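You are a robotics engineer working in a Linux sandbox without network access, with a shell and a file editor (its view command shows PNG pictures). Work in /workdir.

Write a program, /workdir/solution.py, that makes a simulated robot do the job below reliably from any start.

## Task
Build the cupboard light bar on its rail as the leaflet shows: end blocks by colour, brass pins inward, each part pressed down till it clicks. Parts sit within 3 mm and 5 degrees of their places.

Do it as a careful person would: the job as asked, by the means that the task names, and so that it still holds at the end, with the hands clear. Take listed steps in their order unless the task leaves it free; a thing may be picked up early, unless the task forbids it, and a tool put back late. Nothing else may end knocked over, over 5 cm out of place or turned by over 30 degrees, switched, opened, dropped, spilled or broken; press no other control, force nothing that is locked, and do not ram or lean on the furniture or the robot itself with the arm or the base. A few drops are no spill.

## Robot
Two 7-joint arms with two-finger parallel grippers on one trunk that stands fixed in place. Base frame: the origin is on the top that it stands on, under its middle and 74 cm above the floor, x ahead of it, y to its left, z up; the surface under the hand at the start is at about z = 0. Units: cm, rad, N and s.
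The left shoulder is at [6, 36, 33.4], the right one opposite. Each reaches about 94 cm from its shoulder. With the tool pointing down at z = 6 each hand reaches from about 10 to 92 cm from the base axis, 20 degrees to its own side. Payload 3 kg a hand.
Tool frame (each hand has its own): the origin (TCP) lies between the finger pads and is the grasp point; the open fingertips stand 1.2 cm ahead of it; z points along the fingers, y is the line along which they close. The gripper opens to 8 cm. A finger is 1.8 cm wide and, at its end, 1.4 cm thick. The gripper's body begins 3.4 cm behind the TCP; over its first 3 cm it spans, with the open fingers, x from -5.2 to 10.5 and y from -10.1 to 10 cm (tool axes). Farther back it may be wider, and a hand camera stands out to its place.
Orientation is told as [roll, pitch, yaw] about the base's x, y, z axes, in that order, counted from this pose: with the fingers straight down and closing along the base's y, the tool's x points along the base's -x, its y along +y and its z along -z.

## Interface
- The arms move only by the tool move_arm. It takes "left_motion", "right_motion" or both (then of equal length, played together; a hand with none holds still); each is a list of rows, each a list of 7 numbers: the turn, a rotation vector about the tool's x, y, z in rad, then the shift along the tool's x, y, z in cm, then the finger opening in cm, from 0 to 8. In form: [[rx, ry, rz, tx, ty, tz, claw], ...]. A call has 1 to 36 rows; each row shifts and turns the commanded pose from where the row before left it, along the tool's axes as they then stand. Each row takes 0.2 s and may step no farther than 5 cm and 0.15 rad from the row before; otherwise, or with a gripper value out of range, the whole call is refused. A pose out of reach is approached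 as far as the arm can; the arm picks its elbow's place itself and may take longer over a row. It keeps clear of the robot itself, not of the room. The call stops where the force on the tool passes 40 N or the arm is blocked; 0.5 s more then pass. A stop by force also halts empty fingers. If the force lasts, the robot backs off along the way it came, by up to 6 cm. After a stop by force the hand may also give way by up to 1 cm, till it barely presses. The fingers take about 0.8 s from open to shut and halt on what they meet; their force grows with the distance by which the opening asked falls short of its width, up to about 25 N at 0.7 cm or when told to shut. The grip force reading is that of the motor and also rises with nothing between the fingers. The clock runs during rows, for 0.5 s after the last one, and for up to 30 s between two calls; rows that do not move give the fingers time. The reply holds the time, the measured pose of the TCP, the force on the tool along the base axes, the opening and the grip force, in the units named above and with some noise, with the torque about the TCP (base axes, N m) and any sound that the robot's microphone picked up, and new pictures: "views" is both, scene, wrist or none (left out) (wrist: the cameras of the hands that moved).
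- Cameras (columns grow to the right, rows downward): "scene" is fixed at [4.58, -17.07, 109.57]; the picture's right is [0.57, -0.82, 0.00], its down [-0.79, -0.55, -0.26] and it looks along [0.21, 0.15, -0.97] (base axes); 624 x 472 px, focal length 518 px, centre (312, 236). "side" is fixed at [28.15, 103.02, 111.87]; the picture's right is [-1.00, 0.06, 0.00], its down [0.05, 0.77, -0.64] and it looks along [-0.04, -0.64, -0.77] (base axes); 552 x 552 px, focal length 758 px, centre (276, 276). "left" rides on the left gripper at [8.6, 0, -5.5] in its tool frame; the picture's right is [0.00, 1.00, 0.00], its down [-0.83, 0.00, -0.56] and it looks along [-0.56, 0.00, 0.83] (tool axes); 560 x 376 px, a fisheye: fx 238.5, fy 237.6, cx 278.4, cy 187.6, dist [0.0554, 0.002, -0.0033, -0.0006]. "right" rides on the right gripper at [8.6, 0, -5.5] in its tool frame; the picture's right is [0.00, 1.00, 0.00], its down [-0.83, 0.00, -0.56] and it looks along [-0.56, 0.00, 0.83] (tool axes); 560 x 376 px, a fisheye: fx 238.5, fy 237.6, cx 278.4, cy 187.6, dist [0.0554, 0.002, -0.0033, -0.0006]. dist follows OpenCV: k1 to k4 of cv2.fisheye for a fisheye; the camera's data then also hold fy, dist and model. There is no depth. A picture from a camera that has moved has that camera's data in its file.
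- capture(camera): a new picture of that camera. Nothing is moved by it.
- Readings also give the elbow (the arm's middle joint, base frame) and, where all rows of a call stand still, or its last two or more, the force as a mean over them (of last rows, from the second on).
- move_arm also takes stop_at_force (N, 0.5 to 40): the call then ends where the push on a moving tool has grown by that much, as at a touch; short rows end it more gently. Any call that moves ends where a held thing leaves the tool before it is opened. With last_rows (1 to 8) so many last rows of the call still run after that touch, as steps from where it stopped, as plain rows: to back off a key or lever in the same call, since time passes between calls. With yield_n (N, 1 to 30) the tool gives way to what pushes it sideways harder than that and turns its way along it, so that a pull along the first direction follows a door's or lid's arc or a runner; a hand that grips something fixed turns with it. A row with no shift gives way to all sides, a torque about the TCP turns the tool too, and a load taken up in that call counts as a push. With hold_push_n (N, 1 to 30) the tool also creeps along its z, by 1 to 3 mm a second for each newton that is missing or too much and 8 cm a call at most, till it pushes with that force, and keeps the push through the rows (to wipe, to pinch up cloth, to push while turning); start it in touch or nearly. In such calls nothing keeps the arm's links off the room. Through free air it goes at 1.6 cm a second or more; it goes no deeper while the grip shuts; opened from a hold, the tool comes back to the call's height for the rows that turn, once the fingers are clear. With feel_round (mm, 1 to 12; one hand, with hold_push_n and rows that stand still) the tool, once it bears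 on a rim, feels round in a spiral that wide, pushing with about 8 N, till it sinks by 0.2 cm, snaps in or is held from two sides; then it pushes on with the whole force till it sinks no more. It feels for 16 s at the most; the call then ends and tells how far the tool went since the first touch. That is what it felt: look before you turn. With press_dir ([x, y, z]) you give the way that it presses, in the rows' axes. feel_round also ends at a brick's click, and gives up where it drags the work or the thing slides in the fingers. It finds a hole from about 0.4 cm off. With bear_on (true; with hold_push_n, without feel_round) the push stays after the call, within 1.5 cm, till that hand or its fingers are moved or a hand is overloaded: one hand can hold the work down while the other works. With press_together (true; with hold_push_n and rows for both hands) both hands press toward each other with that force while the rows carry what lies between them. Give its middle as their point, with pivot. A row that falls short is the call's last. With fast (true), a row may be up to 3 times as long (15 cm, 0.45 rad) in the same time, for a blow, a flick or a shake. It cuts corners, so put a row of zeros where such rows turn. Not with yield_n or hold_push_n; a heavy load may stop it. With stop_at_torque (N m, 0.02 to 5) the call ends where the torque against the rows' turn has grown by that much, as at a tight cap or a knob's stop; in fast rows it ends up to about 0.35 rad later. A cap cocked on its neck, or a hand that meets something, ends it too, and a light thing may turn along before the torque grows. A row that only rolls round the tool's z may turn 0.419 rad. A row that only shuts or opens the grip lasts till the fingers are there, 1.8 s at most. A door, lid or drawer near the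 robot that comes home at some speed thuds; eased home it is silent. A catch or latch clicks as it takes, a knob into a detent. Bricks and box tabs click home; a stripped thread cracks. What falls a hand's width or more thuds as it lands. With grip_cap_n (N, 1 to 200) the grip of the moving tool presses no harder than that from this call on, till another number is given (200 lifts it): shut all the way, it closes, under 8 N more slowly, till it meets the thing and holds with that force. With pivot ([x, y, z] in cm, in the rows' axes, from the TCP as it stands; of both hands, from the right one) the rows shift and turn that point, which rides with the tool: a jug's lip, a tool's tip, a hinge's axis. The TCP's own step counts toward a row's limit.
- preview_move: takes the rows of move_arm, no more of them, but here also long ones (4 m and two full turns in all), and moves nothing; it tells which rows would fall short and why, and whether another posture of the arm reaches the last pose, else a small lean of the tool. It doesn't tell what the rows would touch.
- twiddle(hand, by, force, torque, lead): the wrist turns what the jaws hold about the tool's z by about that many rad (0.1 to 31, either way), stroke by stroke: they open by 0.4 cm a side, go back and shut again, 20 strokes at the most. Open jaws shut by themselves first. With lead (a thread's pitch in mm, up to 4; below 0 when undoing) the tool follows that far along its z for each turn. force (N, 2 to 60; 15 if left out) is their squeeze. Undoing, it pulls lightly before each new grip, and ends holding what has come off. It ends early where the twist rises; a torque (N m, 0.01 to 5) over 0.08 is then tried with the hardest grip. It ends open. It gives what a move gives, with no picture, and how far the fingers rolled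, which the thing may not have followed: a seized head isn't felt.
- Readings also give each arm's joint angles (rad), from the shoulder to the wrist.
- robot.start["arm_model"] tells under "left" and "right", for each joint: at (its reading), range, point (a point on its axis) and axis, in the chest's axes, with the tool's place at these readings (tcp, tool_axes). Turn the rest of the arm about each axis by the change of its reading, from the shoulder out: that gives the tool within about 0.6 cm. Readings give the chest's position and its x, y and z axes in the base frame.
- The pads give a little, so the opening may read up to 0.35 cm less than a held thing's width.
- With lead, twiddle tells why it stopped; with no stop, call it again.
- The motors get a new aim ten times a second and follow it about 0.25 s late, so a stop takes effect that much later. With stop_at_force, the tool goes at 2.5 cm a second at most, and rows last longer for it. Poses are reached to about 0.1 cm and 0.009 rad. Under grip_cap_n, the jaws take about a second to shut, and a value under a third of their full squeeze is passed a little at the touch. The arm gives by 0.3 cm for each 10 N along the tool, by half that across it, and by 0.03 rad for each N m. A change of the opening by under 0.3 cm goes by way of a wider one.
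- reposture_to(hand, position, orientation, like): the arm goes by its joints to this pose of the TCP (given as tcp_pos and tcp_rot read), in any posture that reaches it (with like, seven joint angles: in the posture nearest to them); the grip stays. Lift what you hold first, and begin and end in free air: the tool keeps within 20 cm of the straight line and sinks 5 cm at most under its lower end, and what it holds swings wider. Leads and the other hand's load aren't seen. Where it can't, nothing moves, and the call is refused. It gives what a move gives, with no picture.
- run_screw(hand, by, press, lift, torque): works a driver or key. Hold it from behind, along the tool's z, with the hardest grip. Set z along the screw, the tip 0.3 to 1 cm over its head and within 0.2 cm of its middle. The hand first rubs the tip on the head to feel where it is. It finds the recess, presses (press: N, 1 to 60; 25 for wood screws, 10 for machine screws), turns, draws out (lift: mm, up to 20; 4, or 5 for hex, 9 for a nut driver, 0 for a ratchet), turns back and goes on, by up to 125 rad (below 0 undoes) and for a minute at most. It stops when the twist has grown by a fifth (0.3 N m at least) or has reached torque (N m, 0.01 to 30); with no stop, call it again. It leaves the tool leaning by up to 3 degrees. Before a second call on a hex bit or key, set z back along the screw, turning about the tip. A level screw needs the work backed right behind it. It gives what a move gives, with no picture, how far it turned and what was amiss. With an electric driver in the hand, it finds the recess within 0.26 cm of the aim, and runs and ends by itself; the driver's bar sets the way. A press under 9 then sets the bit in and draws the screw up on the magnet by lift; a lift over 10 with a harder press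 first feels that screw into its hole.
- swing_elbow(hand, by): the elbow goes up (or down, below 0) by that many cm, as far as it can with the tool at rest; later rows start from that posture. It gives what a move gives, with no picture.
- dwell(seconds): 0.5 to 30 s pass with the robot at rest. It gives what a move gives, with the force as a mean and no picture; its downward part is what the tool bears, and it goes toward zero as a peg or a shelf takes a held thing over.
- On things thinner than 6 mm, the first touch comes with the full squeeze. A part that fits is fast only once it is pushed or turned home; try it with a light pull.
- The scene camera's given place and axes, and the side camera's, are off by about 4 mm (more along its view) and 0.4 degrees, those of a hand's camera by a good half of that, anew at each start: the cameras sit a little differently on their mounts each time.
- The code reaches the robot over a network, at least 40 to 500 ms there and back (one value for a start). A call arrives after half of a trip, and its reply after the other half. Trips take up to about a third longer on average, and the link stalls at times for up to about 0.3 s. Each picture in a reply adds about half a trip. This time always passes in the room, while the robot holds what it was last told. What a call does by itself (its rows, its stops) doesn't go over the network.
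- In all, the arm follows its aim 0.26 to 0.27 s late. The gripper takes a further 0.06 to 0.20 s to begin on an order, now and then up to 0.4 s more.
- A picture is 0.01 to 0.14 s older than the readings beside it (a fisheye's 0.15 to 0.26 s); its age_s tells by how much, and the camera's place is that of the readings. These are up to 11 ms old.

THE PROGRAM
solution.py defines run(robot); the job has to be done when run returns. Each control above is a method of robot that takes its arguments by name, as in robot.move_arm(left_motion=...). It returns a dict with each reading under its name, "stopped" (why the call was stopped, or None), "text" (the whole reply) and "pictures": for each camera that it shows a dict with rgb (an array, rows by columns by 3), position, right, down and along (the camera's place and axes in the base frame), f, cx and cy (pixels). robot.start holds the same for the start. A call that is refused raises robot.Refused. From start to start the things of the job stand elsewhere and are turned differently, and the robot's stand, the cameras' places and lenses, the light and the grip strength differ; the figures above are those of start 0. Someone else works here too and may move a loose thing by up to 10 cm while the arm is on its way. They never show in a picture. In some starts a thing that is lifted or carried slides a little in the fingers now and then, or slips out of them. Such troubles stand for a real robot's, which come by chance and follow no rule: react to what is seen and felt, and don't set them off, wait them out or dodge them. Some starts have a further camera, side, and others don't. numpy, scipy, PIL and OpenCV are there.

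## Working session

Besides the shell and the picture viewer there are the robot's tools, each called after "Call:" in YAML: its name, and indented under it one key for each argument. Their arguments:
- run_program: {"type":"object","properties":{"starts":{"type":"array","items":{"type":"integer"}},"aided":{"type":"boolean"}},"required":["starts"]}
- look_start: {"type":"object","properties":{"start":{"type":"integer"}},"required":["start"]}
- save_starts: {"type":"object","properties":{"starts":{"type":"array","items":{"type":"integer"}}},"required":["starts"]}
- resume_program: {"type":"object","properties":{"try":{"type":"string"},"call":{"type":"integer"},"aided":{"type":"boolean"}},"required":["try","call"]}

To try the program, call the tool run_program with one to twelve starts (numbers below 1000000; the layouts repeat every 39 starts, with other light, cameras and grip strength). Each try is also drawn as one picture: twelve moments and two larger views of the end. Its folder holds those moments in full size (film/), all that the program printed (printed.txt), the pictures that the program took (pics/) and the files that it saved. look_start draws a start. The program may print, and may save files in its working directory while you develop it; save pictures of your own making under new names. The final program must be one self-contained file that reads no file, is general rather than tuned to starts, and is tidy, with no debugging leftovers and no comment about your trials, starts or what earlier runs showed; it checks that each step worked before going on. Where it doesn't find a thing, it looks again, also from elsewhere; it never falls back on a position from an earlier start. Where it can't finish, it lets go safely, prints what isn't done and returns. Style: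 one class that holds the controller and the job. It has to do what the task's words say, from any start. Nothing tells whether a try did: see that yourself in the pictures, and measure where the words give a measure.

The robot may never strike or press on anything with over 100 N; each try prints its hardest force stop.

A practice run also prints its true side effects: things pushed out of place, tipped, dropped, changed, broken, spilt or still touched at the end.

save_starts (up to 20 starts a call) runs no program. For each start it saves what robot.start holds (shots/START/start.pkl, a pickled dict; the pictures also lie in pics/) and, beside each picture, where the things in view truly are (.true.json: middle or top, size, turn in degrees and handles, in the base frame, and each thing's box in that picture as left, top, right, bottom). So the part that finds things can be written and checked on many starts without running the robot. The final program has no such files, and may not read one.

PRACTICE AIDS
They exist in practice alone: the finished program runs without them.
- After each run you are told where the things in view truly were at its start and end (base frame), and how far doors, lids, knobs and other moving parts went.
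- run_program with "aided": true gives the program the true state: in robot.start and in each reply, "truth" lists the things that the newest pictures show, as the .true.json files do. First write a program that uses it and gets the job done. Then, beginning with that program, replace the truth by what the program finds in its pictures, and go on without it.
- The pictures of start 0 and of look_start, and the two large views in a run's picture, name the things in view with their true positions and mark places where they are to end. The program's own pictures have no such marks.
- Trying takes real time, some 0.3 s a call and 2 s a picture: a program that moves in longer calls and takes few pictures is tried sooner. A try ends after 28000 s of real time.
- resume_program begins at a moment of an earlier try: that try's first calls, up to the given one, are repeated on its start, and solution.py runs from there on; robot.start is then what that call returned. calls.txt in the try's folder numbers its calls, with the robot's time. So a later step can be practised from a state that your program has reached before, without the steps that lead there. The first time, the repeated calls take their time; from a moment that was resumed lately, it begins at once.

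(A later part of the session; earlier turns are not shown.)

Call:
run_program:
  starts: [1016,1023,1024,1025,1026,1027]

```text
start 1016: the program ran to its end; ended at 1746 s after 1065 calls; force stops 0; side effects: none; picture: runs/048_start1016/film.png
truly, at the start (base frame, cm): light rail middle [29.9, 6.3, 0.6], turned -90.0 degrees; lamp module middle [58.1, 35.9, 1.1], turned 149.0 degrees; lamp module middle [21.2, 4.4, 1.1], turned -85.0 degrees; lamp module middle [38.4, 1.6, 1.1], turned -87.0 degrees; lamp module middle [39.5, -12.8, 1.1], turned -66.0 degrees; power block middle [40.3, 32.0, 1.1], turned -99.0 degrees; sensor block middle [40.8, -24.5, 1.1], turned 64.0 degrees; link piece middle [33.2, 36.1, 0.7], turned -148.0 degrees; link piece middle [35.6, 17.4, 0.7], turned 129.0 degrees; link piece middle [45.4, -12.4, 0.7], turned -93.0 degrees; link piece middle [45.9, -17.6, 0.7], turned -82.0 degrees; link piece middle [36.6, 23.6, 0.7], turned 83.0 degrees; opal cover middle [42.0, 23.1, 1.2], turned -88.0 degrees; opal cover middle [45.8, 9.2, 1.2], turned -118.0 degrees; opal cover middle [43.5, 0.0, 1.2], turned -90.0 degrees; opal cover middle [10.5, 5.7, 1.2], turned -165.0 degrees
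truly, at the end (base frame, cm): light rail middle [29.7, 6.0, 0.6], turned -90.0 degrees; lamp module middle [29.7, 11.0, 1.6], turned -90.0 degrees; lamp module middle [29.8, 1.0, 1.6], turned -90.0 degrees; lamp module middle [29.7, 21.0, 1.6], turned -90.0 degrees; lamp module middle [29.8, -9.0, 1.6], turned -90.0 degrees; power block middle [29.6, 28.1, 1.6], turned -90.0 degrees; sensor block middle [29.8, -16.1, 1.6], turned -90.0 degrees; link piece middle [29.7, 6.0, 2.6], turned 90.0 degrees; link piece middle [29.7, 16.0, 2.6], turned 90.0 degrees; link piece middle [29.8, -14.0, 2.6], turned -90.0 degrees; link piece middle [29.8, -4.0, 2.6], turned -90.0 degrees; link piece middle [29.7, 26.0, 2.6], turned 90.0 degrees; opal cover middle [29.7, 21.0, 1.7], turned -90.0 degrees; opal cover middle [45.8, 9.2, 1.2], turned -118.0 degrees; opal cover middle [43.5, 0.0, 1.2], turned -90.0 degrees; opal cover middle [29.8, -9.0, 1.7], turned -90.0 degrees
Setback: the sensor block is not where it was.
The cover did not click in at 5 cm along the rail.
The cover did not click in at -5 cm along the rail.
Setback: no sensor block lies ready.
Setback: no sensor block lies ready.
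Setback: no sensor block lies ready.
Setback: no sensor block lies ready.
Setback: no sensor block lies ready.
Setback: no sensor block lies ready.
Setback: no sensor block lies ready.
Setback: no sensor block lies ready.
Setback: no sensor block lies ready.
Setback: no sensor block lies ready.
Setback: no sensor block lies ready.
Setback: no sensor block lies ready.
Not done: a sensor block is not mounted; a cover is not mounted; a cover is not mounted.

start 1023: the program ran to its end; ended at 1082 s after 691 calls; force stops 0; side effects: none; picture: runs/048_start1023/film.png
truly, at the start (base frame, cm): light rail middle [29.1, 45.5, 0.6], turned -88.0 degrees; lamp module middle [17.1, 51.3, 1.1], turned 94.0 degrees; lamp module middle [36.2, 57.2, 1.1], turned -94.0 degrees; lamp module middle [37.2, 38.4, 1.1], turned 81.0 degrees; lamp module middle [38.3, 25.2, 1.1], turned 54.0 degrees; power block middle [41.7, 66.2, 1.1], turned -27.0 degrees; sensor block middle [44.5, 16.2, 1.1], turned -65.0 degrees; link piece middle [29.6, 74.1, 0.7], turned -4.0 degrees; link piece middle [14.9, 73.6, 0.7], turned -67.0 degrees; link piece middle [46.7, 34.5, 0.7], turned -12.0 degrees; link piece middle [30.3, 14.4, 0.7], turned 73.0 degrees; link piece middle [50.9, 78.1, 0.7], turned 13.0 degrees; opal cover middle [14.6, 65.4, 1.2], turned -31.0 degrees; opal cover middle [42.7, 72.2, 1.2], turned 7.0 degrees; opal cover middle [42.9, 49.2, 1.2], turned 117.0 degrees; opal cover middle [56.0, 14.9, 1.2], turned -130.0 degrees
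truly, at the end (base frame, cm): light rail middle [29.5, 45.8, 0.6], turned -87.0 degrees; lamp module middle [30.1, 30.8, 1.6], turned 93.0 degrees; lamp module middle [28.8, 60.7, 1.6], turned -88.0 degrees; lamp module middle [29.3, 50.8, 1.6], turned 92.0 degrees; lamp module middle [29.7, 40.8, 1.6], turned 93.0 degrees; power block middle [28.5, 67.8, 1.6], turned -87.0 degrees; sensor block middle [30.5, 23.7, 1.6], turned -87.0 degrees; link piece middle [29.5, 45.8, 2.6], turned -88.0 degrees; link piece middle [29.0, 55.7, 2.6], turned 92.0 degrees; link piece middle [30.4, 25.8, 2.6], turned 93.0 degrees; link piece middle [29.9, 35.8, 2.6], turned -88.0 degrees; opal cover middle [28.8, 60.7, 1.7], turned -87.0 degrees; opal cover middle [29.3, 50.8, 1.7], turned -87.0 degrees; opal cover middle [29.7, 40.8, 1.7], turned -87.0 degrees; opal cover middle [30.1, 30.8, 1.7], turned -87.0 degrees
The cover did not click in at -15 cm along the rail.
The cover did not click in at 15 cm along the rail.
The cover did not click in at 15 cm along the rail.
The cover did not click in at 15 cm along the rail.
The cover did not click in at 15 cm along the rail.
Setback: the cover has shifted in the hand.
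The light bar is built.

start 1024: the program ran to its end; ended at 1064 s after 637 calls; force stops 0; side effects: none; picture: runs/048_start1024/film.png
truly, at the start (base frame, cm): light rail middle [28.8, 19.4, 0.6], turned -88.0 degrees; lamp module middle [17.2, 44.6, 1.1], turned -40.0 degrees; lamp module middle [39.8, 28.7, 1.1], turned -25.0 degrees; lamp module middle [45.2, 14.7, 1.1], turned -140.0 degrees; lamp module middle [37.9, 3.8, 1.1], turned 97.0 degrees; power block middle [38.7, 35.9, 1.1], turned -174.0 degrees; sensor block middle [39.4, -14.3, 1.1], turned -70.0 degrees; link piece middle [44.7, 35.2, 0.7], turned -75.0 degrees; link piece middle [11.8, 24.3, 0.7], turned -118.0 degrees; link piece middle [40.4, -6.5, 0.7], turned -57.0 degrees; link piece middle [12.0, 10.8, 0.7], turned -10.0 degrees; link piece middle [18.1, 19.6, 0.7], turned -151.0 degrees; opal cover middle [55.5, 38.8, 1.2], turned 96.0 degrees; opal cover middle [46.1, 43.0, 1.2], turned -15.0 degrees; opal cover middle [13.7, -2.6, 1.2], turned 17.0 degrees; opal cover middle [46.5, 0.5, 1.2], turned -66.0 degrees
truly, at the end (base frame, cm): light rail middle [28.7, 19.4, 0.6], turned -88.0 degrees; lamp module middle [28.0, 34.4, 1.6], turned -88.0 degrees; lamp module middle [28.5, 24.4, 1.6], turned -88.0 degrees; lamp module middle [28.9, 14.4, 1.6], turned -88.0 degrees; lamp module middle [29.3, 4.4, 1.6], turned 93.0 degrees; power block middle [27.7, 41.5, 1.6], turned -88.0 degrees; sensor block middle [29.6, -2.6, 1.6], turned -87.0 degrees; link piece middle [29.1, 9.4, 2.6], turned 92.0 degrees; link piece middle [27.8, 39.4, 2.6], turned -88.0 degrees; link piece middle [29.5, -0.6, 2.6], turned -87.0 degrees; link piece middle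 [28.7, 19.4, 2.6], turned -88.0 degrees; link piece middle [28.3, 29.4, 2.6], turned -88.0 degrees; opal cover middle [28.0, 34.4, 1.7], turned -87.0 degrees; opal cover middle [28.5, 24.4, 1.7], turned -87.0 degrees; opal cover middle [28.9, 14.4, 1.7], turned 92.0 degrees; opal cover middle [29.3, 4.4, 1.7], turned -88.0 degrees
Setback: the lamp is not where it was.
The cover did not click in at 15 cm along the rail.
The cover did not click in at 15 cm along the rail.
The light bar is built.

start 1025: the program ran to its end; ended at 1193 s after 684 calls; force stops 0; side effects: none; picture: runs/048_start1025/film.png
truly, at the start (base frame, cm): light rail middle [30.2, 7.9, 0.6], turned -92.0 degrees; lamp module middle [38.9, 28.1, 1.1], turned -72.0 degrees; lamp module middle [36.6, 11.2, 1.1], turned -93.0 degrees; lamp module middle [36.5, -1.1, 1.1], turned -90.0 degrees; lamp module middle [17.5, 6.9, 1.1], turned -33.0 degrees; power block middle [36.4, 39.5, 1.1], turned 161.0 degrees; sensor block middle [42.9, -23.3, 1.1], turned 167.0 degrees; link piece middle [44.4, 6.4, 0.7], turned 169.0 degrees; link piece middle [51.3, 43.8, 0.7], turned -11.0 degrees; link piece middle [50.9, -22.7, 0.7], turned 136.0 degrees; link piece middle [40.8, -7.8, 0.7], turned 131.0 degrees; link piece middle [16.6, 17.4, 0.7], turned -133.0 degrees; opal cover middle [55.3, 33.4, 1.2], turned -52.0 degrees; opal cover middle [44.8, 17.9, 1.2], turned 177.0 degrees; opal cover middle [46.9, -0.3, 1.2], turned -103.0 degrees; opal cover middle [42.7, -15.7, 1.2], turned -22.0 degrees
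truly, at the end (base frame, cm): light rail middle [30.0, 7.7, 0.6], turned -92.0 degrees; lamp module middle [30.5, 22.7, 1.6], turned -92.0 degrees; lamp module middle [29.8, 2.7, 1.6], turned -92.0 degrees; lamp module middle [29.4, -7.3, 1.6], turned -92.0 degrees; lamp module middle [30.1, 12.7, 1.6], turned -92.0 degrees; power block middle [30.8, 29.8, 1.6], turned -92.0 degrees; sensor block middle [29.1, -14.4, 1.6], turned -92.0 degrees; link piece middle [30.0, 7.7, 2.6], turned 88.0 degrees; link piece middle [30.7, 27.7, 2.6], turned 88.0 degrees; link piece middle [29.2, -12.3, 2.6], turned 88.0 degrees; link piece middle [29.6, -2.3, 2.6], turned 88.0 degrees; link piece middle [30.3, 17.7, 2.6], turned -92.0 degrees; opal cover middle [30.5, 22.7, 1.7], turned -92.0 degrees; opal cover middle [30.1, 12.7, 1.7], turned 88.0 degrees; opal cover middle [29.8, 2.7, 1.7], turned -92.0 degrees; opal cover middle [29.4, -7.3, 1.7], turned -92.0 degrees
Setback: the link is not in the hand.
The cover did not click in at 5 cm along the rail.
The cover did not click in at 5 cm along the rail.
The light bar is built.

start 1026: the program ran to its end; ended at 1411 s after 853 calls; force stops 0; side effects: none; picture: runs/048_start1026/film.png
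truly, at the start (base frame, cm): light rail middle [27.6, 11.8, 0.6], turned 89.0 degrees; lamp module middle [46.4, 34.2, 1.1], turned -71.0 degrees; lamp module middle [35.4, 13.8, 1.1], turned 110.0 degrees; lamp module middle [40.2, -1.6, 1.1], turned 19.0 degrees; lamp module middle [11.5, 2.9, 1.1], turned 84.0 degrees; power block middle [37.9, 38.3, 1.1], turned -30.0 degrees; sensor block middle [34.5, -10.0, 1.1], turned -88.0 degrees; link piece middle [34.7, 24.8, 0.7], turned -178.0 degrees; link piece middle [35.2, 31.1, 0.7], turned -96.0 degrees; link piece middle [42.9, -12.2, 0.7], turned -68.0 degrees; link piece middle [17.0, 6.9, 0.7], turned 63.0 degrees; link piece middle [40.3, 28.7, 0.7], turned -9.0 degrees; opal cover middle [42.2, 20.2, 1.2], turned -96.0 degrees; opal cover middle [43.4, 8.4, 1.2], turned -98.0 degrees; opal cover middle [15.1, 14.1, 1.2], turned 167.0 degrees; opal cover middle [34.2, -21.3, 1.2], turned 83.0 degrees
truly, at the end (base frame, cm): light rail middle [27.4, 11.5, 0.6], turned 89.0 degrees; lamp module middle [27.4, 16.5, 1.6], turned -91.0 degrees; lamp module middle [27.3, 6.5, 1.6], turned 89.0 degrees; lamp module middle [27.2, -3.5, 1.6], turned 89.0 degrees; lamp module middle [27.6, 26.5, 1.6], turned 89.0 degrees; power block middle [27.1, -10.6, 1.6], turned 89.0 degrees; sensor block middle [27.7, 33.6, 1.6], turned 89.0 degrees; link piece middle [27.4, 11.5, 2.6], turned -91.0 degrees; link piece middle [27.5, 21.5, 2.6], turned -91.0 degrees; link piece middle [27.1, -8.5, 2.6], turned -91.0 degrees; link piece middle [27.2, 1.5, 2.6], turned 89.0 degrees; link piece middle [27.6, 31.5, 2.6], turned 89.0 degrees; opal cover middle [27.2, -3.5, 1.7], turned -90.0 degrees; opal cover middle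 [27.3, 6.5, 1.7], turned -91.0 degrees; opal cover middle [27.4, 16.5, 1.7], turned 90.0 degrees; opal cover middle [27.6, 26.5, 1.7], turned 89.0 degrees
The cover did not click in at -15 cm along the rail.
The cover did not click in at -5 cm along the rail.
The cover did not click in at 5 cm along the rail.
The cover did not click in at -5 cm along the rail.
The light bar is built.

start 1027: the program ran to its end; ended at 970 s after 555 calls; force stops 0; side effects: none; picture: runs/048_start1027/film.png
truly, at the start (base frame, cm): light rail middle [29.9, 9.3, 0.6], turned -91.0 degrees; lamp module middle [46.9, 20.6, 1.1], turned 90.0 degrees; lamp module middle [38.5, 15.3, 1.1], turned 108.0 degrees; lamp module middle [36.9, 1.3, 1.1], turned -90.0 degrees; lamp module middle [36.2, -14.6, 1.1], turned -88.0 degrees; power block middle [38.7, 37.4, 1.1], turned 108.0 degrees; sensor block middle [28.9, -21.7, 1.1], turned -114.0 degrees; link piece middle [9.4, 20.1, 0.7], turned -12.0 degrees; link piece middle [37.2, 30.5, 0.7], turned 74.0 degrees; link piece middle [42.4, -18.6, 0.7], turned 77.0 degrees; link piece middle [42.3, -26.1, 0.7], turned 76.0 degrees; link piece middle [22.2, 8.5, 0.7], turned 101.0 degrees; opal cover middle [19.9, 26.2, 1.2], turned 87.0 degrees; opal cover middle [9.6, 7.7, 1.2], turned 7.0 degrees; opal cover middle [43.3, -1.3, 1.2], turned -86.0 degrees; opal cover middle [43.5, -11.0, 1.2], turned -64.0 degrees
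truly, at the end (base frame, cm): light rail middle [29.7, 8.9, 0.6], turned -91.0 degrees; lamp module middle [30.0, 23.9, 1.6], turned 89.0 degrees; lamp module middle [29.6, 3.9, 1.6], turned 89.0 degrees; lamp module middle [29.8, 13.9, 1.6], turned 89.0 degrees; lamp module middle [29.4, -6.1, 1.6], turned -91.0 degrees; power block middle [30.2, 31.0, 1.6], turned -91.0 degrees; sensor block middle [29.2, -13.2, 1.6], turned -91.0 degrees; link piece middle [29.9, 18.9, 2.6], turned 89.0 degrees; link piece middle [30.1, 28.9, 2.6], turned 89.0 degrees; link piece middle [29.5, -1.1, 2.6], turned 89.0 degrees; link piece middle [29.3, -11.1, 2.6], turned 88.0 degrees; link piece middle [29.7, 8.9, 2.6], turned 88.0 degrees; opal cover middle [30.0, 23.9, 1.7], turned 89.0 degrees; opal cover middle [29.8, 13.9, 1.7], turned -91.0 degrees; opal cover middle [29.6, 3.9, 1.7], turned -91.0 degrees; opal cover middle [29.4, -6.1, 1.7], turned -91.0 degrees
The lamp did not click in at 15 cm along the rail.
Setback: the lamp did not click in.
Setback: the sensor block is not in the hand.
The light bar is built.
```

```bash
cd /workdir/dev; grep -n "" ../runs/048_start1016/log.txt | sed -n '/SEATED link 11/,$p' | cut -c1-230 | head -75
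```

```text
105:  689 SEATED link 11 
106:689 MOUNT cover [41.9 23. ] -> [29.7 21.   0.5]  right cost 2.0 grip [ 0.  -0.   2.2] [0. 0.] [0. 0.] q [ 1.   0.8 -0.   1.6  0.   0.8 -0.6]
107:  pre #43 sup 0.81 [ 0.05 -0.04] -0.5
108:  meas #44 rail 0.96 [ 0.02 -0.05] 0.00 | firm 0.88 [0.   0.05] | loose 0.65 [-0.02  0.04] 0.1  op 3.52
109:  meas #45 rail 0.92 [ 0.   -0.02] -0.01 | firm 0.65 [-0.04  0.05] | loose 0.46 [-0.07  0.02] 0.2  op 3.52
110:  before None [0.03 0.   1.6 ]  [0.3, -0.5, -0.8]
111:  721 heard snap
112:  press 12 [-0.07  0.06 -0.  ] CLICK [-0.5, 0.7, 0.7]
113:  724 SEATED cover 12 
114:724 MOUNT cover [10.2  5.7] -> [29.7  1.   0.5]  right cost 6.4 grip [0.  0.  2.4] [-0.2  0. ] [-0.2 -0. ] q [ 0.2  0.5  1.1  2.6 -0.7  0.5 -1.6]
115:  pre #46 sup 0.85 [ 0.26 -0.12] 0.3
116:  meas #47 rail 0.89 [-0.11  0.1 ] 0.03 | firm 0.77 [-0.02 -0.04] | loose 0.61 [-0.62 -0.26] 1.9  op 3.53
117:  meas #48 rail 0.74 [-0.  0.] -0.03 | firm 0.65 [-0.16 -0.05] | loose 0.59 [-0.08 -0.06] 0.8  op 3.53
118:  before None [0.04 0.01 1.63]  [0.6, 0.7, -0.7]
119:  758 REPLY ['heard: pop', "stopped in row 21 (right hand): the force on the tool changed by as much as was asked; the commanded pose now lies on the row's line, as far along as the tool g"]
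120:  press 12 [-0.01  0.02 -0.01]  [-0.3, 0.8, 0.9]
121:  meas #49 rail 0.65 [ 0.   -0.01] -0.01 | firm 0.79 [-0.14 -0.03] | loose 0.48 [-0.6 -0.2] 0.3  op 3.53
122:  meas #50 rail 0.67 [-0. -0.] 0.07 | firm 0.64 [-0.16 -0.03] | loose 0.56 [-0.08 -0.08] 0.9  op 3.53
123:  before None [-0.   -0.03  1.61]  [0.0, -0.4, -0.5]
124:  press 12 [-0.    0.07  0.04]  [0.5, -0.9, 0.4]
125:  meas #51 rail 0.90 [0.03 0.01] -0.11 | firm 0.80 [-0.07 -0.06] | loose 0.59 [-0.13 -0.03] 0.4  op 3.53
126:  meas #52 rail 0.87 [-0.02  0.02] 0.02 | firm 0.80 [ 0.08 -0.04] | loose 0.55 [0.06 0.01] 0.6  op 3.53
127:  before None [0.01 0.02 1.61]  [-0.6, 0.0, -0.3]
128:  802 heard snap
129:  press 12 [ 0.04 -0.01  0.03] CLICK [-0.8, -0.8, 0.3]
130:  805 SEATED cover 13 CLICKS 12
131:805 SLIDE cover [29.9 -8.9] -> [29.9 -8.9  0.5] up [-0.  0.  1.] -> [-0.  0.  1.] right cost 9.3 grip [-0.3  0.2  3.7] [-0.38  0.  ] [-0.38  0.  ] q [ 0.9  0.1 -0.   2.6 -0.1  0.8 -3.2]
132:  817 sits #53 cover 15.0 sup 0.81 ev 39 [ 0.12 -0.12  0.1 ] rail 0.81
133:  824 sits #54 cover 15.0 sup 0.77 ev 34 [ 0.13 -0.14  0.13] rail 0.77
134:824 SLIDE link [ 29.9 -14. ] -> [ 29.9 -14.    1.9] up [-0.  0.  1.] -> [-0.  0.  1.] left cost 1.9 grip [ 0.2 -0.   2.6] [0. 0.] [0. 0.] q [ 1.1  0.4 -0.   2.2 -0.   0.5 -0.4]
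135:  841 sits #55 link 20.0 sup 0.97 ev 30 [0.2  0.   0.29] rail 0.67
136:  848 sits #56 link 20.0 sup 1.00 ev 32 [0.17 0.02 0.24] rail 0.72
137:848 SLIDE link [29.8 -3.9] -> [29.8 -3.9  1.9] up [-0.  0.  1.] -> [-0.  0.  1.] left cost 0.7 grip [-0.1 -0.   2.6] [0. 0.] [0. 0.] q [ 1.   0.2 -0.   2.5  0.   0.4 -0.5]
138:  853 sits #57 link 10.0 sup 1.00 ev 40 [ 0.05 -0.    0.03] rail 0.86
139:  860 sits #58 link 10.0 sup 1.00 ev 40 [ 0.07 -0.01  0.08] rail 0.86
140:860 SLIDE sensor block [ 29.7 -16. ] -> [ 29.7 -16.    0.5] up [-0.  0.  1.] -> [-0.  0.  1.] left cost 4.5 grip [-1.  -0.1  2.6] [0. 0.] [0. 0.] q [ 1.1  0.5 -0.   2.1 -0.   0.6 -0.7]
141:  865 sits #59 sensor block 22.05 sup 0.65 ev 11 [ 0.23 -0.05  0.32] rail 0.80
142:  871 sits #60 sensor block 22.05 sup 0.53 ev 2 [ 0.24 -0.    0.27] rail 0.83
143:  946 tumbled #61 sensor block views 4 spot [ 29.6  -16.72   1.88] middle [ 29.83 -17.54   1.02] up [-0.04 -0.28  0.96] yaw -90 sup 0.37 ev -51
144:946 survey #62 views 14 loose 2 lost 1 seated 12 wall 74.5 rail [29.61  5.99] -89.8 sup 0.80 goal False cpu 75
145:  946 SETBACK no sensor block lies ready right (array([ 28.84, -18.43,  15.78]), 8.02)
146:  1020 tumbled #63 sensor block views 4 spot [ 29.69 -16.73   1.89] middle [ 29.84 -17.37   0.56] up [0.18 0.07 0.98] yaw -90 sup 0.41 ev -34
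147:1020 survey #64 views 14 loose 2 lost 1 seated 12 wall 74.5 rail [29.61  5.97] -89.8 sup 0.79 goal False cpu 85
148:  1020 SETBACK no sensor block lies ready right (array([ 29.08, -18.54,  15.76]), 8.02)
149:  1094 tumbled #65 sensor block views 4 spot [ 29.7  -16.77   1.87] middle [ 29.34 -16.76   2.18] up [ 0.   -0.08  1.  ] yaw -180 sup 0.38 ev -46
150:1094 survey #66 views 14 loose 2 lost 1 seated 12 wall 74.5 rail [29.61  6.  ] -89.7 sup 0.78 goal False cpu 95
151:  1094 SETBACK no sensor block lies ready right (array([ 29.12, -18.51,  15.75]), 8.02)
152:  1158 SWUNG right [ 0.56 -0.02  0.09  2.71 -0.02 -0.45 -0.  ] -> [-0.47 -0.01  0.75  2.7  -2.3  -0.45  1.2 ] got [ 0.53 -0.01 -0.24  2.69 -2.33 -0.45  1.22] gaps [np.float64(12.4), np.float64(7.9)] here (array([13.35]), array
153:  1167 tumbled #67 sensor block views 4 spot [ 29.66 -18.04   1.93] middle [ 29.8  -17.15   0.7 ] up [ 0. -0.  1.] yaw -90 sup 0.44 ev -20
154:1167 survey #68 views 14 loose 2 lost 1 seated 12 wall 75.0 rail [29.6   5.95] -89.7 sup 0.79 goal False cpu 105
155:  1167 SETBACK no sensor block lies ready right (array([ 28.84, -19.72,  15.79]), 8.02)
156:  1241 tumbled #69 sensor block views 4 spot [ 29.68 -16.8    1.85] middle [ 29.8  -17.35   0.7 ] up [-0. -0.  1.] yaw -90 sup 0.43 ev -28
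157:1241 survey #70 views 14 loose 2 lost 1 seated 12 wall 74.5 rail [29.62  5.99] -89.8 sup 0.80 goal False cpu 115
158:  1241 SETBACK no sensor block lies ready right (array([ 29.01, -18.55,  15.78]), 8.02)
159:  1305 tumbled #71 sensor block views 4 spot [ 29.72 -16.74   1.85] middle [ 29.79 -17.16   0.82] up [ 0.07 -0.07  0.99] yaw -89 sup 0.43 ev -27
160:1305 survey #72 views 14 loose 2 lost 1 seated 12 wall 75.0 rail [29.61  5.99] -89.6 sup 0.79 goal False cpu 124
161:  1305 SETBACK no sensor block lies ready right (array([ 28.89, -18.43,  15.8 ]), 8.02)
162:  1380 tumbled #73 sensor block views 4 spot [ 29.6  -16.84   1.95] middle [ 29.26 -18.08   2.27] up [ 0.95 -0.07  0.32] yaw 104 sup 0.38 ev -57
163:1380 survey #74 views 14 loose 2 lost 1 seated 12 wall 75.0 rail [29.61  6.  ] -89.7 sup 0.78 goal False cpu 134
164:  1380 SETBACK no sensor block lies ready right (array([ 28.9 , -18.62,  15.8 ]), 8.02)
165:  1451 tumbled #75 sensor block views 4 spot [ 29.69 -17.92   1.96] middle [ 29.72 -16.2    0.7 ] up [-0. -0.  1.] yaw 91 sup 0.42 ev -33
166:1451 survey #76 views 14 loose 2 lost 1 seated 12 wall 74.5 rail [29.6   5.99] -89.8 sup 0.80 goal False cpu 143
167:  1451 SETBACK no sensor block lies ready right (array([ 30.18, -19.69,  15.8 ]), 8.02)
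168:  1523 tumbled #77 sensor block views 4 spot [ 29.62 -16.79   1.93] middle [ 30.01 -17.11   1.78] up [-0.07 -0.14  0.99] yaw -2 sup 0.31 ev -75
169:1523 survey #78 views 14 loose 2 lost 1 seated 12 wall 74.5 rail [29.59  6.  ] -89.7 sup 0.79 goal False cpu 153
170:  1523 SETBACK no sensor block lies ready right (array([ 28.76, -18.47,  15.83]), 8.02)
171:  1593 tumbled #79 sensor block views 4 spot [ 29.48 -16.83   1.96] middle [ 29.83 -17.49   1.24] up [-0.01 -0.12  0.99] yaw -89 sup 0.37 ev -47
172:1593 survey #80 views 14 loose 2 lost 1 seated 12 wall 75.0 rail [29.6   5.98] -89.7 sup 0.80 goal False cpu 162
173:  1593 SETBACK no sensor block lies ready right (array([ 30.11, -18.6 ,  15.75]), 8.02)
174:  1663 tumbled #81 sensor block views 4 spot [ 29.65 -17.03   1.93] middle [ 29.87 -16.19   1.24] up [0.07 0.02 1.  ] yaw 90 sup 0.44 ev -25
175:1663 survey #82 views 14 loose 2 lost 1 seated 12 wall 75.0 rail [29.6   5.97] -89.7 sup 0.80 goal False cpu 172
176:  1663 SETBACK no sensor block lies ready right (array([ 30.28, -18.82,  15.79]), 8.02)
177:  1737 tumbled #83 sensor block views 4 spot [ 29.32 -17.5    3.09] middle [ 29.84 -17.56   1.65] up [ 0.06 -0.28  0.96] yaw -90 sup 0.38 ev -46
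178:1737 survey #84 views 14 loose 2 lost 1 seated 12 wall 75.0 rail [29.65  5.98] -89.7 sup 0.78 goal False cpu 181
179:  1737 SETBACK no sensor block lies ready right (array([ 28.5 , -19.15,  15.82]), 8.02)
```

```bash
cd /workdir/runs; for f in $(grep -l "pop" */log.txt); do echo "== $f"; grep -n -B7 -A24 "heard.*pop" $f | grep -v "meas #\|pre #\|before" | cut -c1-120; done | head -150
```

```text
== 014_start11/log.txt
103-  772 SEATED link 11
104-772 plan cover [ 42.7 -15.6] -> [30.   2.8  0.5] right cost 2.1 grip [-0.  -0.   2.2] [-0.  0. -0.] q [ 0.5  0.2 -0.
109-  press 12 [ 0. -0.  0.]  [-0.3, 0.2, -0.9]
110:  821 REPLY ['the right tool went since the first touch: [-0.1, -0.04, 0.02]', 'heard: pop, pop, pop, snap', 'stoppe
111-  press feel [ 0.03 -0.09 -0.01] CLICK [-0.8, -2.5, 3.0]
112-  824 SEATED cover 12
113-824 plan cover [44.8 17.9] -> [30.3 12.9  0.5] right cost 2.3 grip [0.  0.  2.2] [ 0.  0. -0.] q [ 1.2  0.7 -0.3  1.
118-  856 heard snap
119-  press 12 [-0.07 -0.01  0.03] CLICK [0.8, 0.2, 0.7]
120-  859 SEATED cover 13
121-859 plan cover [55.3 33.4] -> [29.6 -7.1  0.5] left cost 4.5 grip [0.  0.  2.2] [0.   0.   3.14] q [ 0.1  0.3  0.   
126-  press 12 [ 0.01 -0.   -0.  ]  [-0.3, -0.2, 1.3]
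127:  912 REPLY ['the left tool went since the first touch: [0.06, -0.04, 0.02]', 'heard: pop, pop, snap', 'stopped in r
128-  press feel [ 0.06  0.07 -0.  ] CLICK [-0.5, 1.2, 1.4]
129-  915 SEATED cover 14
130-915 plan cover [46.9 -0.3] -> [38. 16.  0.] left cost 4.2 grip [ 0.  -0.   2.2] [ 0.    0.   -1.57] q [ 0.7  0.4  0.
132-943 plan cover [38.1 15.8] -> [30.6 23.   0.5] right cost 2.3 grip [0.  0.  2.2] [ 0.  0. -0.] q [ 1.   0.6 -0.   2.
137-  978 heard snap
138-  press 12 [-0.04 -0.01 -0.01] CLICK [-1.2, -0.5, 0.2]
139-  981 SEATED cover 15
== 014_start2/log.txt
98-  643 SEATED link 11
99-643 plan cover [42.  23.1] -> [29.8  1.2  0.5] left cost 2.0 grip [0.  0.  2.2] [0.   0.   3.14] q [ 0.3  0.1 -0.   2
104-  press 12 [0.02 0.1  0.03]  [-0.8, 0.4, 0.6]
105:  694 REPLY ['the left tool went since the first touch: [0.03, 0.01, 0.02]', 'heard: pop, pop, snap', 'stopped in ro
106-  press feel [0.03 0.05 0.02] CLICK [0.0, -2.1, -0.5]
107-  697 SEATED cover 12
108-697 plan cover [10.5  5.7] -> [29.7 11.3  0.5] right cost 5.1 grip [-0.   0.   2.4] [ 0.   -0.2   3.14] q [ 0.7  0.3
113-  press 12 [-0.01 -0.01 -0.  ]  [-0.7, 0.2, 1.5]
114-  press feel [-0.12  0.01  0.02]  [-0.1, -1.1, 9.1]
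117-  press 12 [-0.06  0.05  0.03]  [0.5, -0.1, 0.0]
118-  press feel [-0.11  0.07  0.02]  [0.4, 0.3, 7.7]
119-798 plan cover [43.5 -0. ] -> [29.7 11.3  0.5] right cost 6.3 grip [ 0.  -0.   2.2] [0. 0. 0.] q [ 0.8  0.4 -0.   2.
124-  press 12 [-0.04  0.01  0.03]  [0.0, 0.5, 0.9]
125:  851 REPLY ['the right tool went since the first touch: [-0.01, 0.03, 0.0]', 'heard: pop']
126-  press feel [-0.07  0.01  0.02]  [0.4, -0.6, 6.2]
129-  press 12 [ 0.05 -0.02  0.03]  [-0.8, 0.2, 1.1]
130-  press feel [-0.07  0.06  0.04]  [-0.2, -1.4, 8.1]
131-896 plan cover [10.4  5.2] -> [29.6 11.1  0.5] right cost 6.8 grip [ 1.  -0.   2.5] [-0.   0.5 -0. ] q [1.3 0.3 0.1 
136-  press 12 [-0.01  0.02  0.02]  [-0.2, 0.1, 1.1]
137-  press feel [-0.08  0.07  0.01]  [0.1, -0.4, 6.2]
140-  press 12 [-0.08  0.03  0.03]  [0.2, -0.1, 0.9]
141-  press feel [-0.16  0.09  0.03]  [0.2, 0.4, 6.0]
142-992 plan cover [10.6  4.8] -> [29.6 11.   0.5] left cost 7.7 grip [ 0.  -0.   2.4] [ 0.   -0.2   3.14] q [ 0.8  0.  
147-  press 12 [ 0.02 -0.1   0.01]  [-0.8, 0.1, 1.9]
148:  1048 REPLY ['the left tool went since the first touch: [0.08, 0.12, 0.01]', 'heard: pop, snap', 'stopped in row 3 
149-  press feel [-0.13  0.03  0.01] CLICK [-1.5, 0.4, 3.2]
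150-  1051 SEATED cover 13
151-1051 plan cover [43.6 -0. ] -> [30.3 -8.9  0.5] left cost 6.4 grip [0.  0.  2.2] [0.   0.   3.14] q [ 0.8  0.4 -0.  
156-  press 12 [0.02 0.06 0.  ]  [0.2, 0.7, 1.2]
157:  1102 REPLY ['the left tool went since the first touch: [-0.05, -0.02, 0.02]', 'heard: pop, snap', 'stopped in row 
158-  press feel [0.05 0.02 0.01] CLICK [0.2, 2.0, 3.1]
159-  1105 SEATED cover 14
160-1105 plan cover [45.8  9.2] -> [29.3 21.3  0.5] left cost 11.9 grip [-1.   0.   2.5] [0.   0.5  3.14] q [ 0.9  0.4 -
165-  1136 heard snap
166-  press 12 [-0.01  0.04  0.04] CLICK [-0.4, 0.2, 0.5]
167-  1140 SEATED cover 15
== 014_start3/log.txt
99-  717 SEATED link 11
100-717 plan cover [45.6  1.7] -> [28.   1.   0.5] right cost 1.6 grip [-0.   0.   2.2] [-0.  0. -0.] q [ 0.8  0.4 -0.  
105-  press 12 [-0.01 -0.02  0.01]  [0.4, 0.9, 0.4]
106:  767 REPLY ['the right tool went since the first touch: [-0.04, 0.12, 0.0]', 'heard: pop, pop']
107-  press feel [-0.13 -0.03 -0.  ]  [1.0, -2.2, 7.1]
110-  press 12 [-0.08 -0.    0.01]  [-1.2, 0.4, 1.4]
111:  793 REPLY ['the right tool went since the first touch: [0.01, -0.06, 0.0]', 'heard: pop, snap', 'stopped in row 3 
112-  press feel [-0.03  0.01  0.  ] CLICK [-0.7, -0.5, 2.5]
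113-  796 SEATED cover 12
114-796 plan cover [35.7 19.6] -> [28.5 21.   0.5] right cost 1.7 grip [0.  0.  2.2] [-0.  0.  0.] q [ 1.   0.6  0.1  1.
119-  829 heard snap
120-  press 12 [ 0.03 -0.03 -0.01] CLICK [1.3, -0.7, 0.6]
121-  832 SEATED cover 13
122-832 plan cover [17.9 -1.9] -> [27.5 -9.   0.5] left cost 2.9 grip [-0.  -0.   2.2] [0.   0.   3.14] q [ 1.3  0.2 -0.
127-  press 12 [-0.02  0.04  0.01]  [0.2, -0.6, 0.8]
128:  886 REPLY ['the left tool went since the first touch: [0.01, -0.07, 0.0]', 'heard: pop, snap', 'stopped in row 3 (
129-  press feel [ 0.06  0.04 -0.02] CLICK [-0.5, 1.3, 1.2]
130-  889 SEATED cover 14
131-889 plan cover [44.5 23.8] -> [28.3 11.   0.5] left cost 9.9 grip [ 0.  -0.   2.4] [ 0.   -0.2   3.14] q [ 0.7  0.2 
136-  924 heard snap
137-  press 12 [ 0.   -0.05 -0.02] CLICK [0.9, 0.4, -0.4]
138-  927 SEATED cover 15
== 014_start7/log.txt
86-  press 12 [-0.   -0.1   0.63]  [-1.0, 0.1, 0.4]
87-  626 REPLY ['the right tool went since the first touch: [-0.04, -0.06, -0.58]', 'stopped in row 3 (right hand): it s
88-  press feel [ 0.09 -0.16  0.02]  [-0.8, -0.2, 1.2]
89-  628 heard snap
92:  633 REPLY ['heard: pop', "stopped in row 14 (right hand): the force on the tool changed by as much as was asked; th
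93-  press 12 [0.   0.03 0.13]  [-0.4, -0.2, 0.3]
94-  636 REPLY ['the right tool went since the first touch: [-0.12, 0.05, -0.52]', 'heard: snap', 'stopped in row 3 (rig
95-  press feel [-0.04 -0.07 -0.4 ] CLICK [-0.2, 0.0, -3.0]
96-  640 SEATED link 9
97-640 plan link [37.2 43.9] -> [36.  25.6  0. ] left cost 15.1 grip [-0.8  0.   2.1] [0.   0.7  3.14] q [ 0.3  0.1 -0.2
99-675 plan link [36.1 25.5] -> [28.3 25.6  1.9] right cost 3.0 grip [-0.   0.   1.8] [0. 0. 0.] q [ 1.   0.8  0.1  1.6 
104-  press 12 [-0.01  0.02  0.6 ]  [0.1, -0.1, -0.1]
105-  717 REPLY ['the right tool went since the first touch: [-0.06, -0.12, -0.53]', 'heard: snap', 'stopped in row 3 (r
106-  press feel [ 0.12 -0.    0.03] CLICK [-0.8, -2.0, 1.8]
107-  720 SEATED link 10
108-720 plan link [32.  41.8] -> [36.  21.5  0. ] left cost 29.7 grip [-1.5 -1.1  2. ] [ 0.   -0.38  1.92] q [ 0.7  0.  
110-758 plan link [36.  21.5] -> [28.2 15.5  1.9] right cost 2.7 grip [0.  0.  1.8] [ 0.  0. -0.] q [ 1.2  0.7 -0.2  1.8
115-  795 heard snap
116-  press 12 [0.   0.08 0.01] CLICK [-0.2, -0.6, 0.8]
117-  798 SEATED link 11
118-798 plan cover [38.6 13.8] -> [28.2 10.5  0.5] right cost 1.3 grip [-0.  -0.   2.2] [ 0.  0. -0.] q [ 0.9  0.5  0.1 
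123-  press 12 [-0.09  0.03  0.04]  [-1.8, -1.2, 0.8]
124:  848 REPLY ['the right tool went since the first touch: [0.03, 0.05, 0.0]', 'heard: pop']
125-  press feel [-0.15  0.05  0.02]  [-0.1, 2.0, 5.3]
128-  press 12 [0.06 0.04 0.01]  [-0.8, 0.2, 0.1]
129:  874 REPLY ['the right tool went since the first touch: [-0.01, 0.08, 0.0]', 'heard: pop']
130-  press feel [-0.03  0.03 -0.  ]  [3.2, -2.7, 9.5]
131-892 plan cover [ 37.4 -13.5] -> [28.3  0.6  0.5] right cost 1.8 grip [0.  0.  2.2] [0. 0. 0.] q [ 0.6  0.1 -0.   2.8
136-  press 12 [-0.    0.02  0.27]  [0.4, -0.3, 2.3]
137-  press feel [-0.1   0.06  0.27]  [0.9, 2.1, 8.5]
140-  press 12 [ 0.01 -0.    0.28]  [0.5, 0.1, 0.0]
141:  969 REPLY ['the right tool went since the first touch: [-0.01, -0.04, 0.02]', 'heard: pop, snap', 'stopped in row 
142-  press feel [ 0.05 -0.    0.29] CLICK [-1.2, -0.7, 1.5]
143-  972 SEATED cover 12
144-972 plan cover [38.4 13.8] -> [28.3 -9.5  0.5] left cost 2.6 grip [0.  0.  2.2] [0.   0.   3.14] q [ 0.6  0.1 -0.   
149-  1009 heard snap
150-  press 12 [-0.03  0.08  0.01] CLICK [-1.2, 0.5, 0.4]
151-  1012 SEATED cover 13
152-1012 plan cover [43.4  0.8] -> [36.   7.6  0. ] left cost 3.2 grip [-0.   0.   2.2] [ 0.    0.   -1.57] q [ 0.8  0.4
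154-1042 plan cover [35.9  7.6] -> [28.2 10.6  0.5] right cost 1.5 grip [-0.  -0.   2.2] [0. 0. 0.] q [ 1.   0.4 -0.   2
159-  1079 heard snap
160-  press 12 [-0.03  0.06  0.  ] CLICK [-0.5, -0.1, -0.3]
161-  1082 SEATED cover 14
162-1082 plan cover [27.3 35.3] -> [36.  21.5  0. ] right cost 10.2 grip [-0.  -0.5  2.4] [ 0.   -0.2   1.57] q [ 1.2  0
163-  1082 it found no way there; nothing moved
165-1116 plan cover [36.  21.5] -> [28.1 20.5  0.5] right cost 1.7 grip [0.  0.  2.2] [ 0.  0. -0.] q [ 1.1  0.7 -0.   1
== 014_start9/log.txt
112-  882 SEATED link 11
113-882 plan cover [42.6 72.2] -> [28.4 60.3  0.5] left cost 4.0 grip [0.  0.  2.2] [0. 0. 0.] q [-1.1  0.4  0.3  2.3 -0
118-  press 12 [-0.05  0.01 -0.  ]  [-0.9, -0.5, -0.7]
119:  934 REPLY ['the left tool went since the first touch: [-0.59, -0.32, -0.21]', 'heard: pop, pop, snap', 'stopped in
120-  press feel [ 0.24 -0.63 -0.22] CLICK [-0.9, 0.6, 1.2]
121-  936 SEATED cover 12
122-936 plan cover [55.8 14.9] -> [29.8 30.3  0.5] right cost 6.9 grip [0.  0.  2.2] [-0.  0.  0.] q [ 0.8  0.8 -0.   1.
127-  971 heard snap
128-  press 12 [-0.06  0.02  0.01] CLICK [0.5, -0.5, 0.7]
129-  974 SEATED cover 13
130-974 plan cover [42.9 49.2] -> [28.3 49.8  0.5] left cost 7.0 grip [ 0.  -0.   2.4] [ 0.   -0.2   3.14] q [ 0.1  0.2 
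135-  press 12 [-0.05  0.02  0.02]  [0.4, -0.2, 2.1]
136:  1025 REPLY ['the left tool went since the first touch: [-0.09, 0.01, 0.01]', 'heard: pop, snap', 'stopped in row 3
137-  press feel [-0.05 -0.1   0.01] CLICK [0.8, -0.7, 1.6]
138-  1028 SEATED cover 14
139-1028 plan cover [14.7 65.4] -> [38. 43.  0.] left cost 8.5 grip [0.  0.  2.2] [ 0.  0. -0.] q [ 0.6  1.1 -1.4  2.9  
141-1065 plan cover [38.  42.9] -> [29.  40.   0.5] left cost 7.4 grip [-0.   0.   2.4] [ 0.   -0.2   3.14] q [ 1.3  0.3
146-  1097 heard snap
147-  press 12 [ 0.  0. -0.] CLICK [0.1, -0.1, 1.2]
148-  1100 SEATED cover 15
== 023_start2/log.txt
```

```bash
cd /workdir/dev; ls; wc -l motion.py sight.py plan.py job.py; grep -n "def " job.py
```

```text
a.png
b.png
base.py
build.py
cal2.py
cal3.py
cal4.py
cal5.py
cal6.py
cal7.py
calib.py
clear.py
dbg.py
ed.py
exp3.py
flip.py
gaps.py
h_fine.py
h_survey.py
hard.py
job.py
joints.py
kin.py
memlog.sh
motion.py
peek.py
plan.py
probe.py
pull.py
replay.py
scenes0.png
scenes18.png
scenes27.png
scenes36.png
scenes9.png
show.sh
sight.py
sits.py
slid.py
sol_v1_debug.py
sub.py
t1.py
t2.py
t23.py
t30.py
tclose.py
tmap.py
tmem.py
toss.py
town.py
town2.py
tplan.py
tprobe.py
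tsight.py
tsits.py
ttumb.py
twhy.py
util.py
v1.py
vis.py
z1.py
z2.py
z3.py
z4.py
z5.py
z6.py
z7.py
z8.py
z9.py
zclose.py
zlooks.py
zover.py
zview.py
   440 motion.py
   554 sight.py
   341 plan.py
   455 job.py
  1790 total
20:    def __init__(self, robot):
31:    def gaze(self, vantages):
39:    def survey(self):
66:    def take_stock(self, found, views):
91:    def look_round(self, spots):
104:    def seek(self, part, views, unclaimed):
122:    def lose(self, part):
128:    def count_seated(self, part, place):
133:    def approach(self, plans):
147:    def part_fingers(self, hand):
155:    def check_place(self, plan):
173:    def take(self, plan):
186:    def check_grip(self, plan):
190:    def carry(self, plan, route):
198:    def release(self, hand):
204:    def lay_down(self, plan, goal):
216:    def lay(self, plan):
221:    def poke(self, plan, force):
226:    def slide(self, plan):
241:    def drag_rail(self, plan):
249:    def measure(self, plan):
274:    def is_home(self, hand, seat):
278:    def press_home(self, plan, place):
312:    def mount(self, plan):
334:    def still_seated(self, part, hand):
347:    def secure(self, part):
359:    def carry_out(self, plans):
374:    def room_plans(self):
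383:    def detour_plans(self, parts):
387:    def part_plans(self, parts):
399:    def next_step(self):
413:    def let_go(self):
430:    def missing(self):
433:    def run(self):
```

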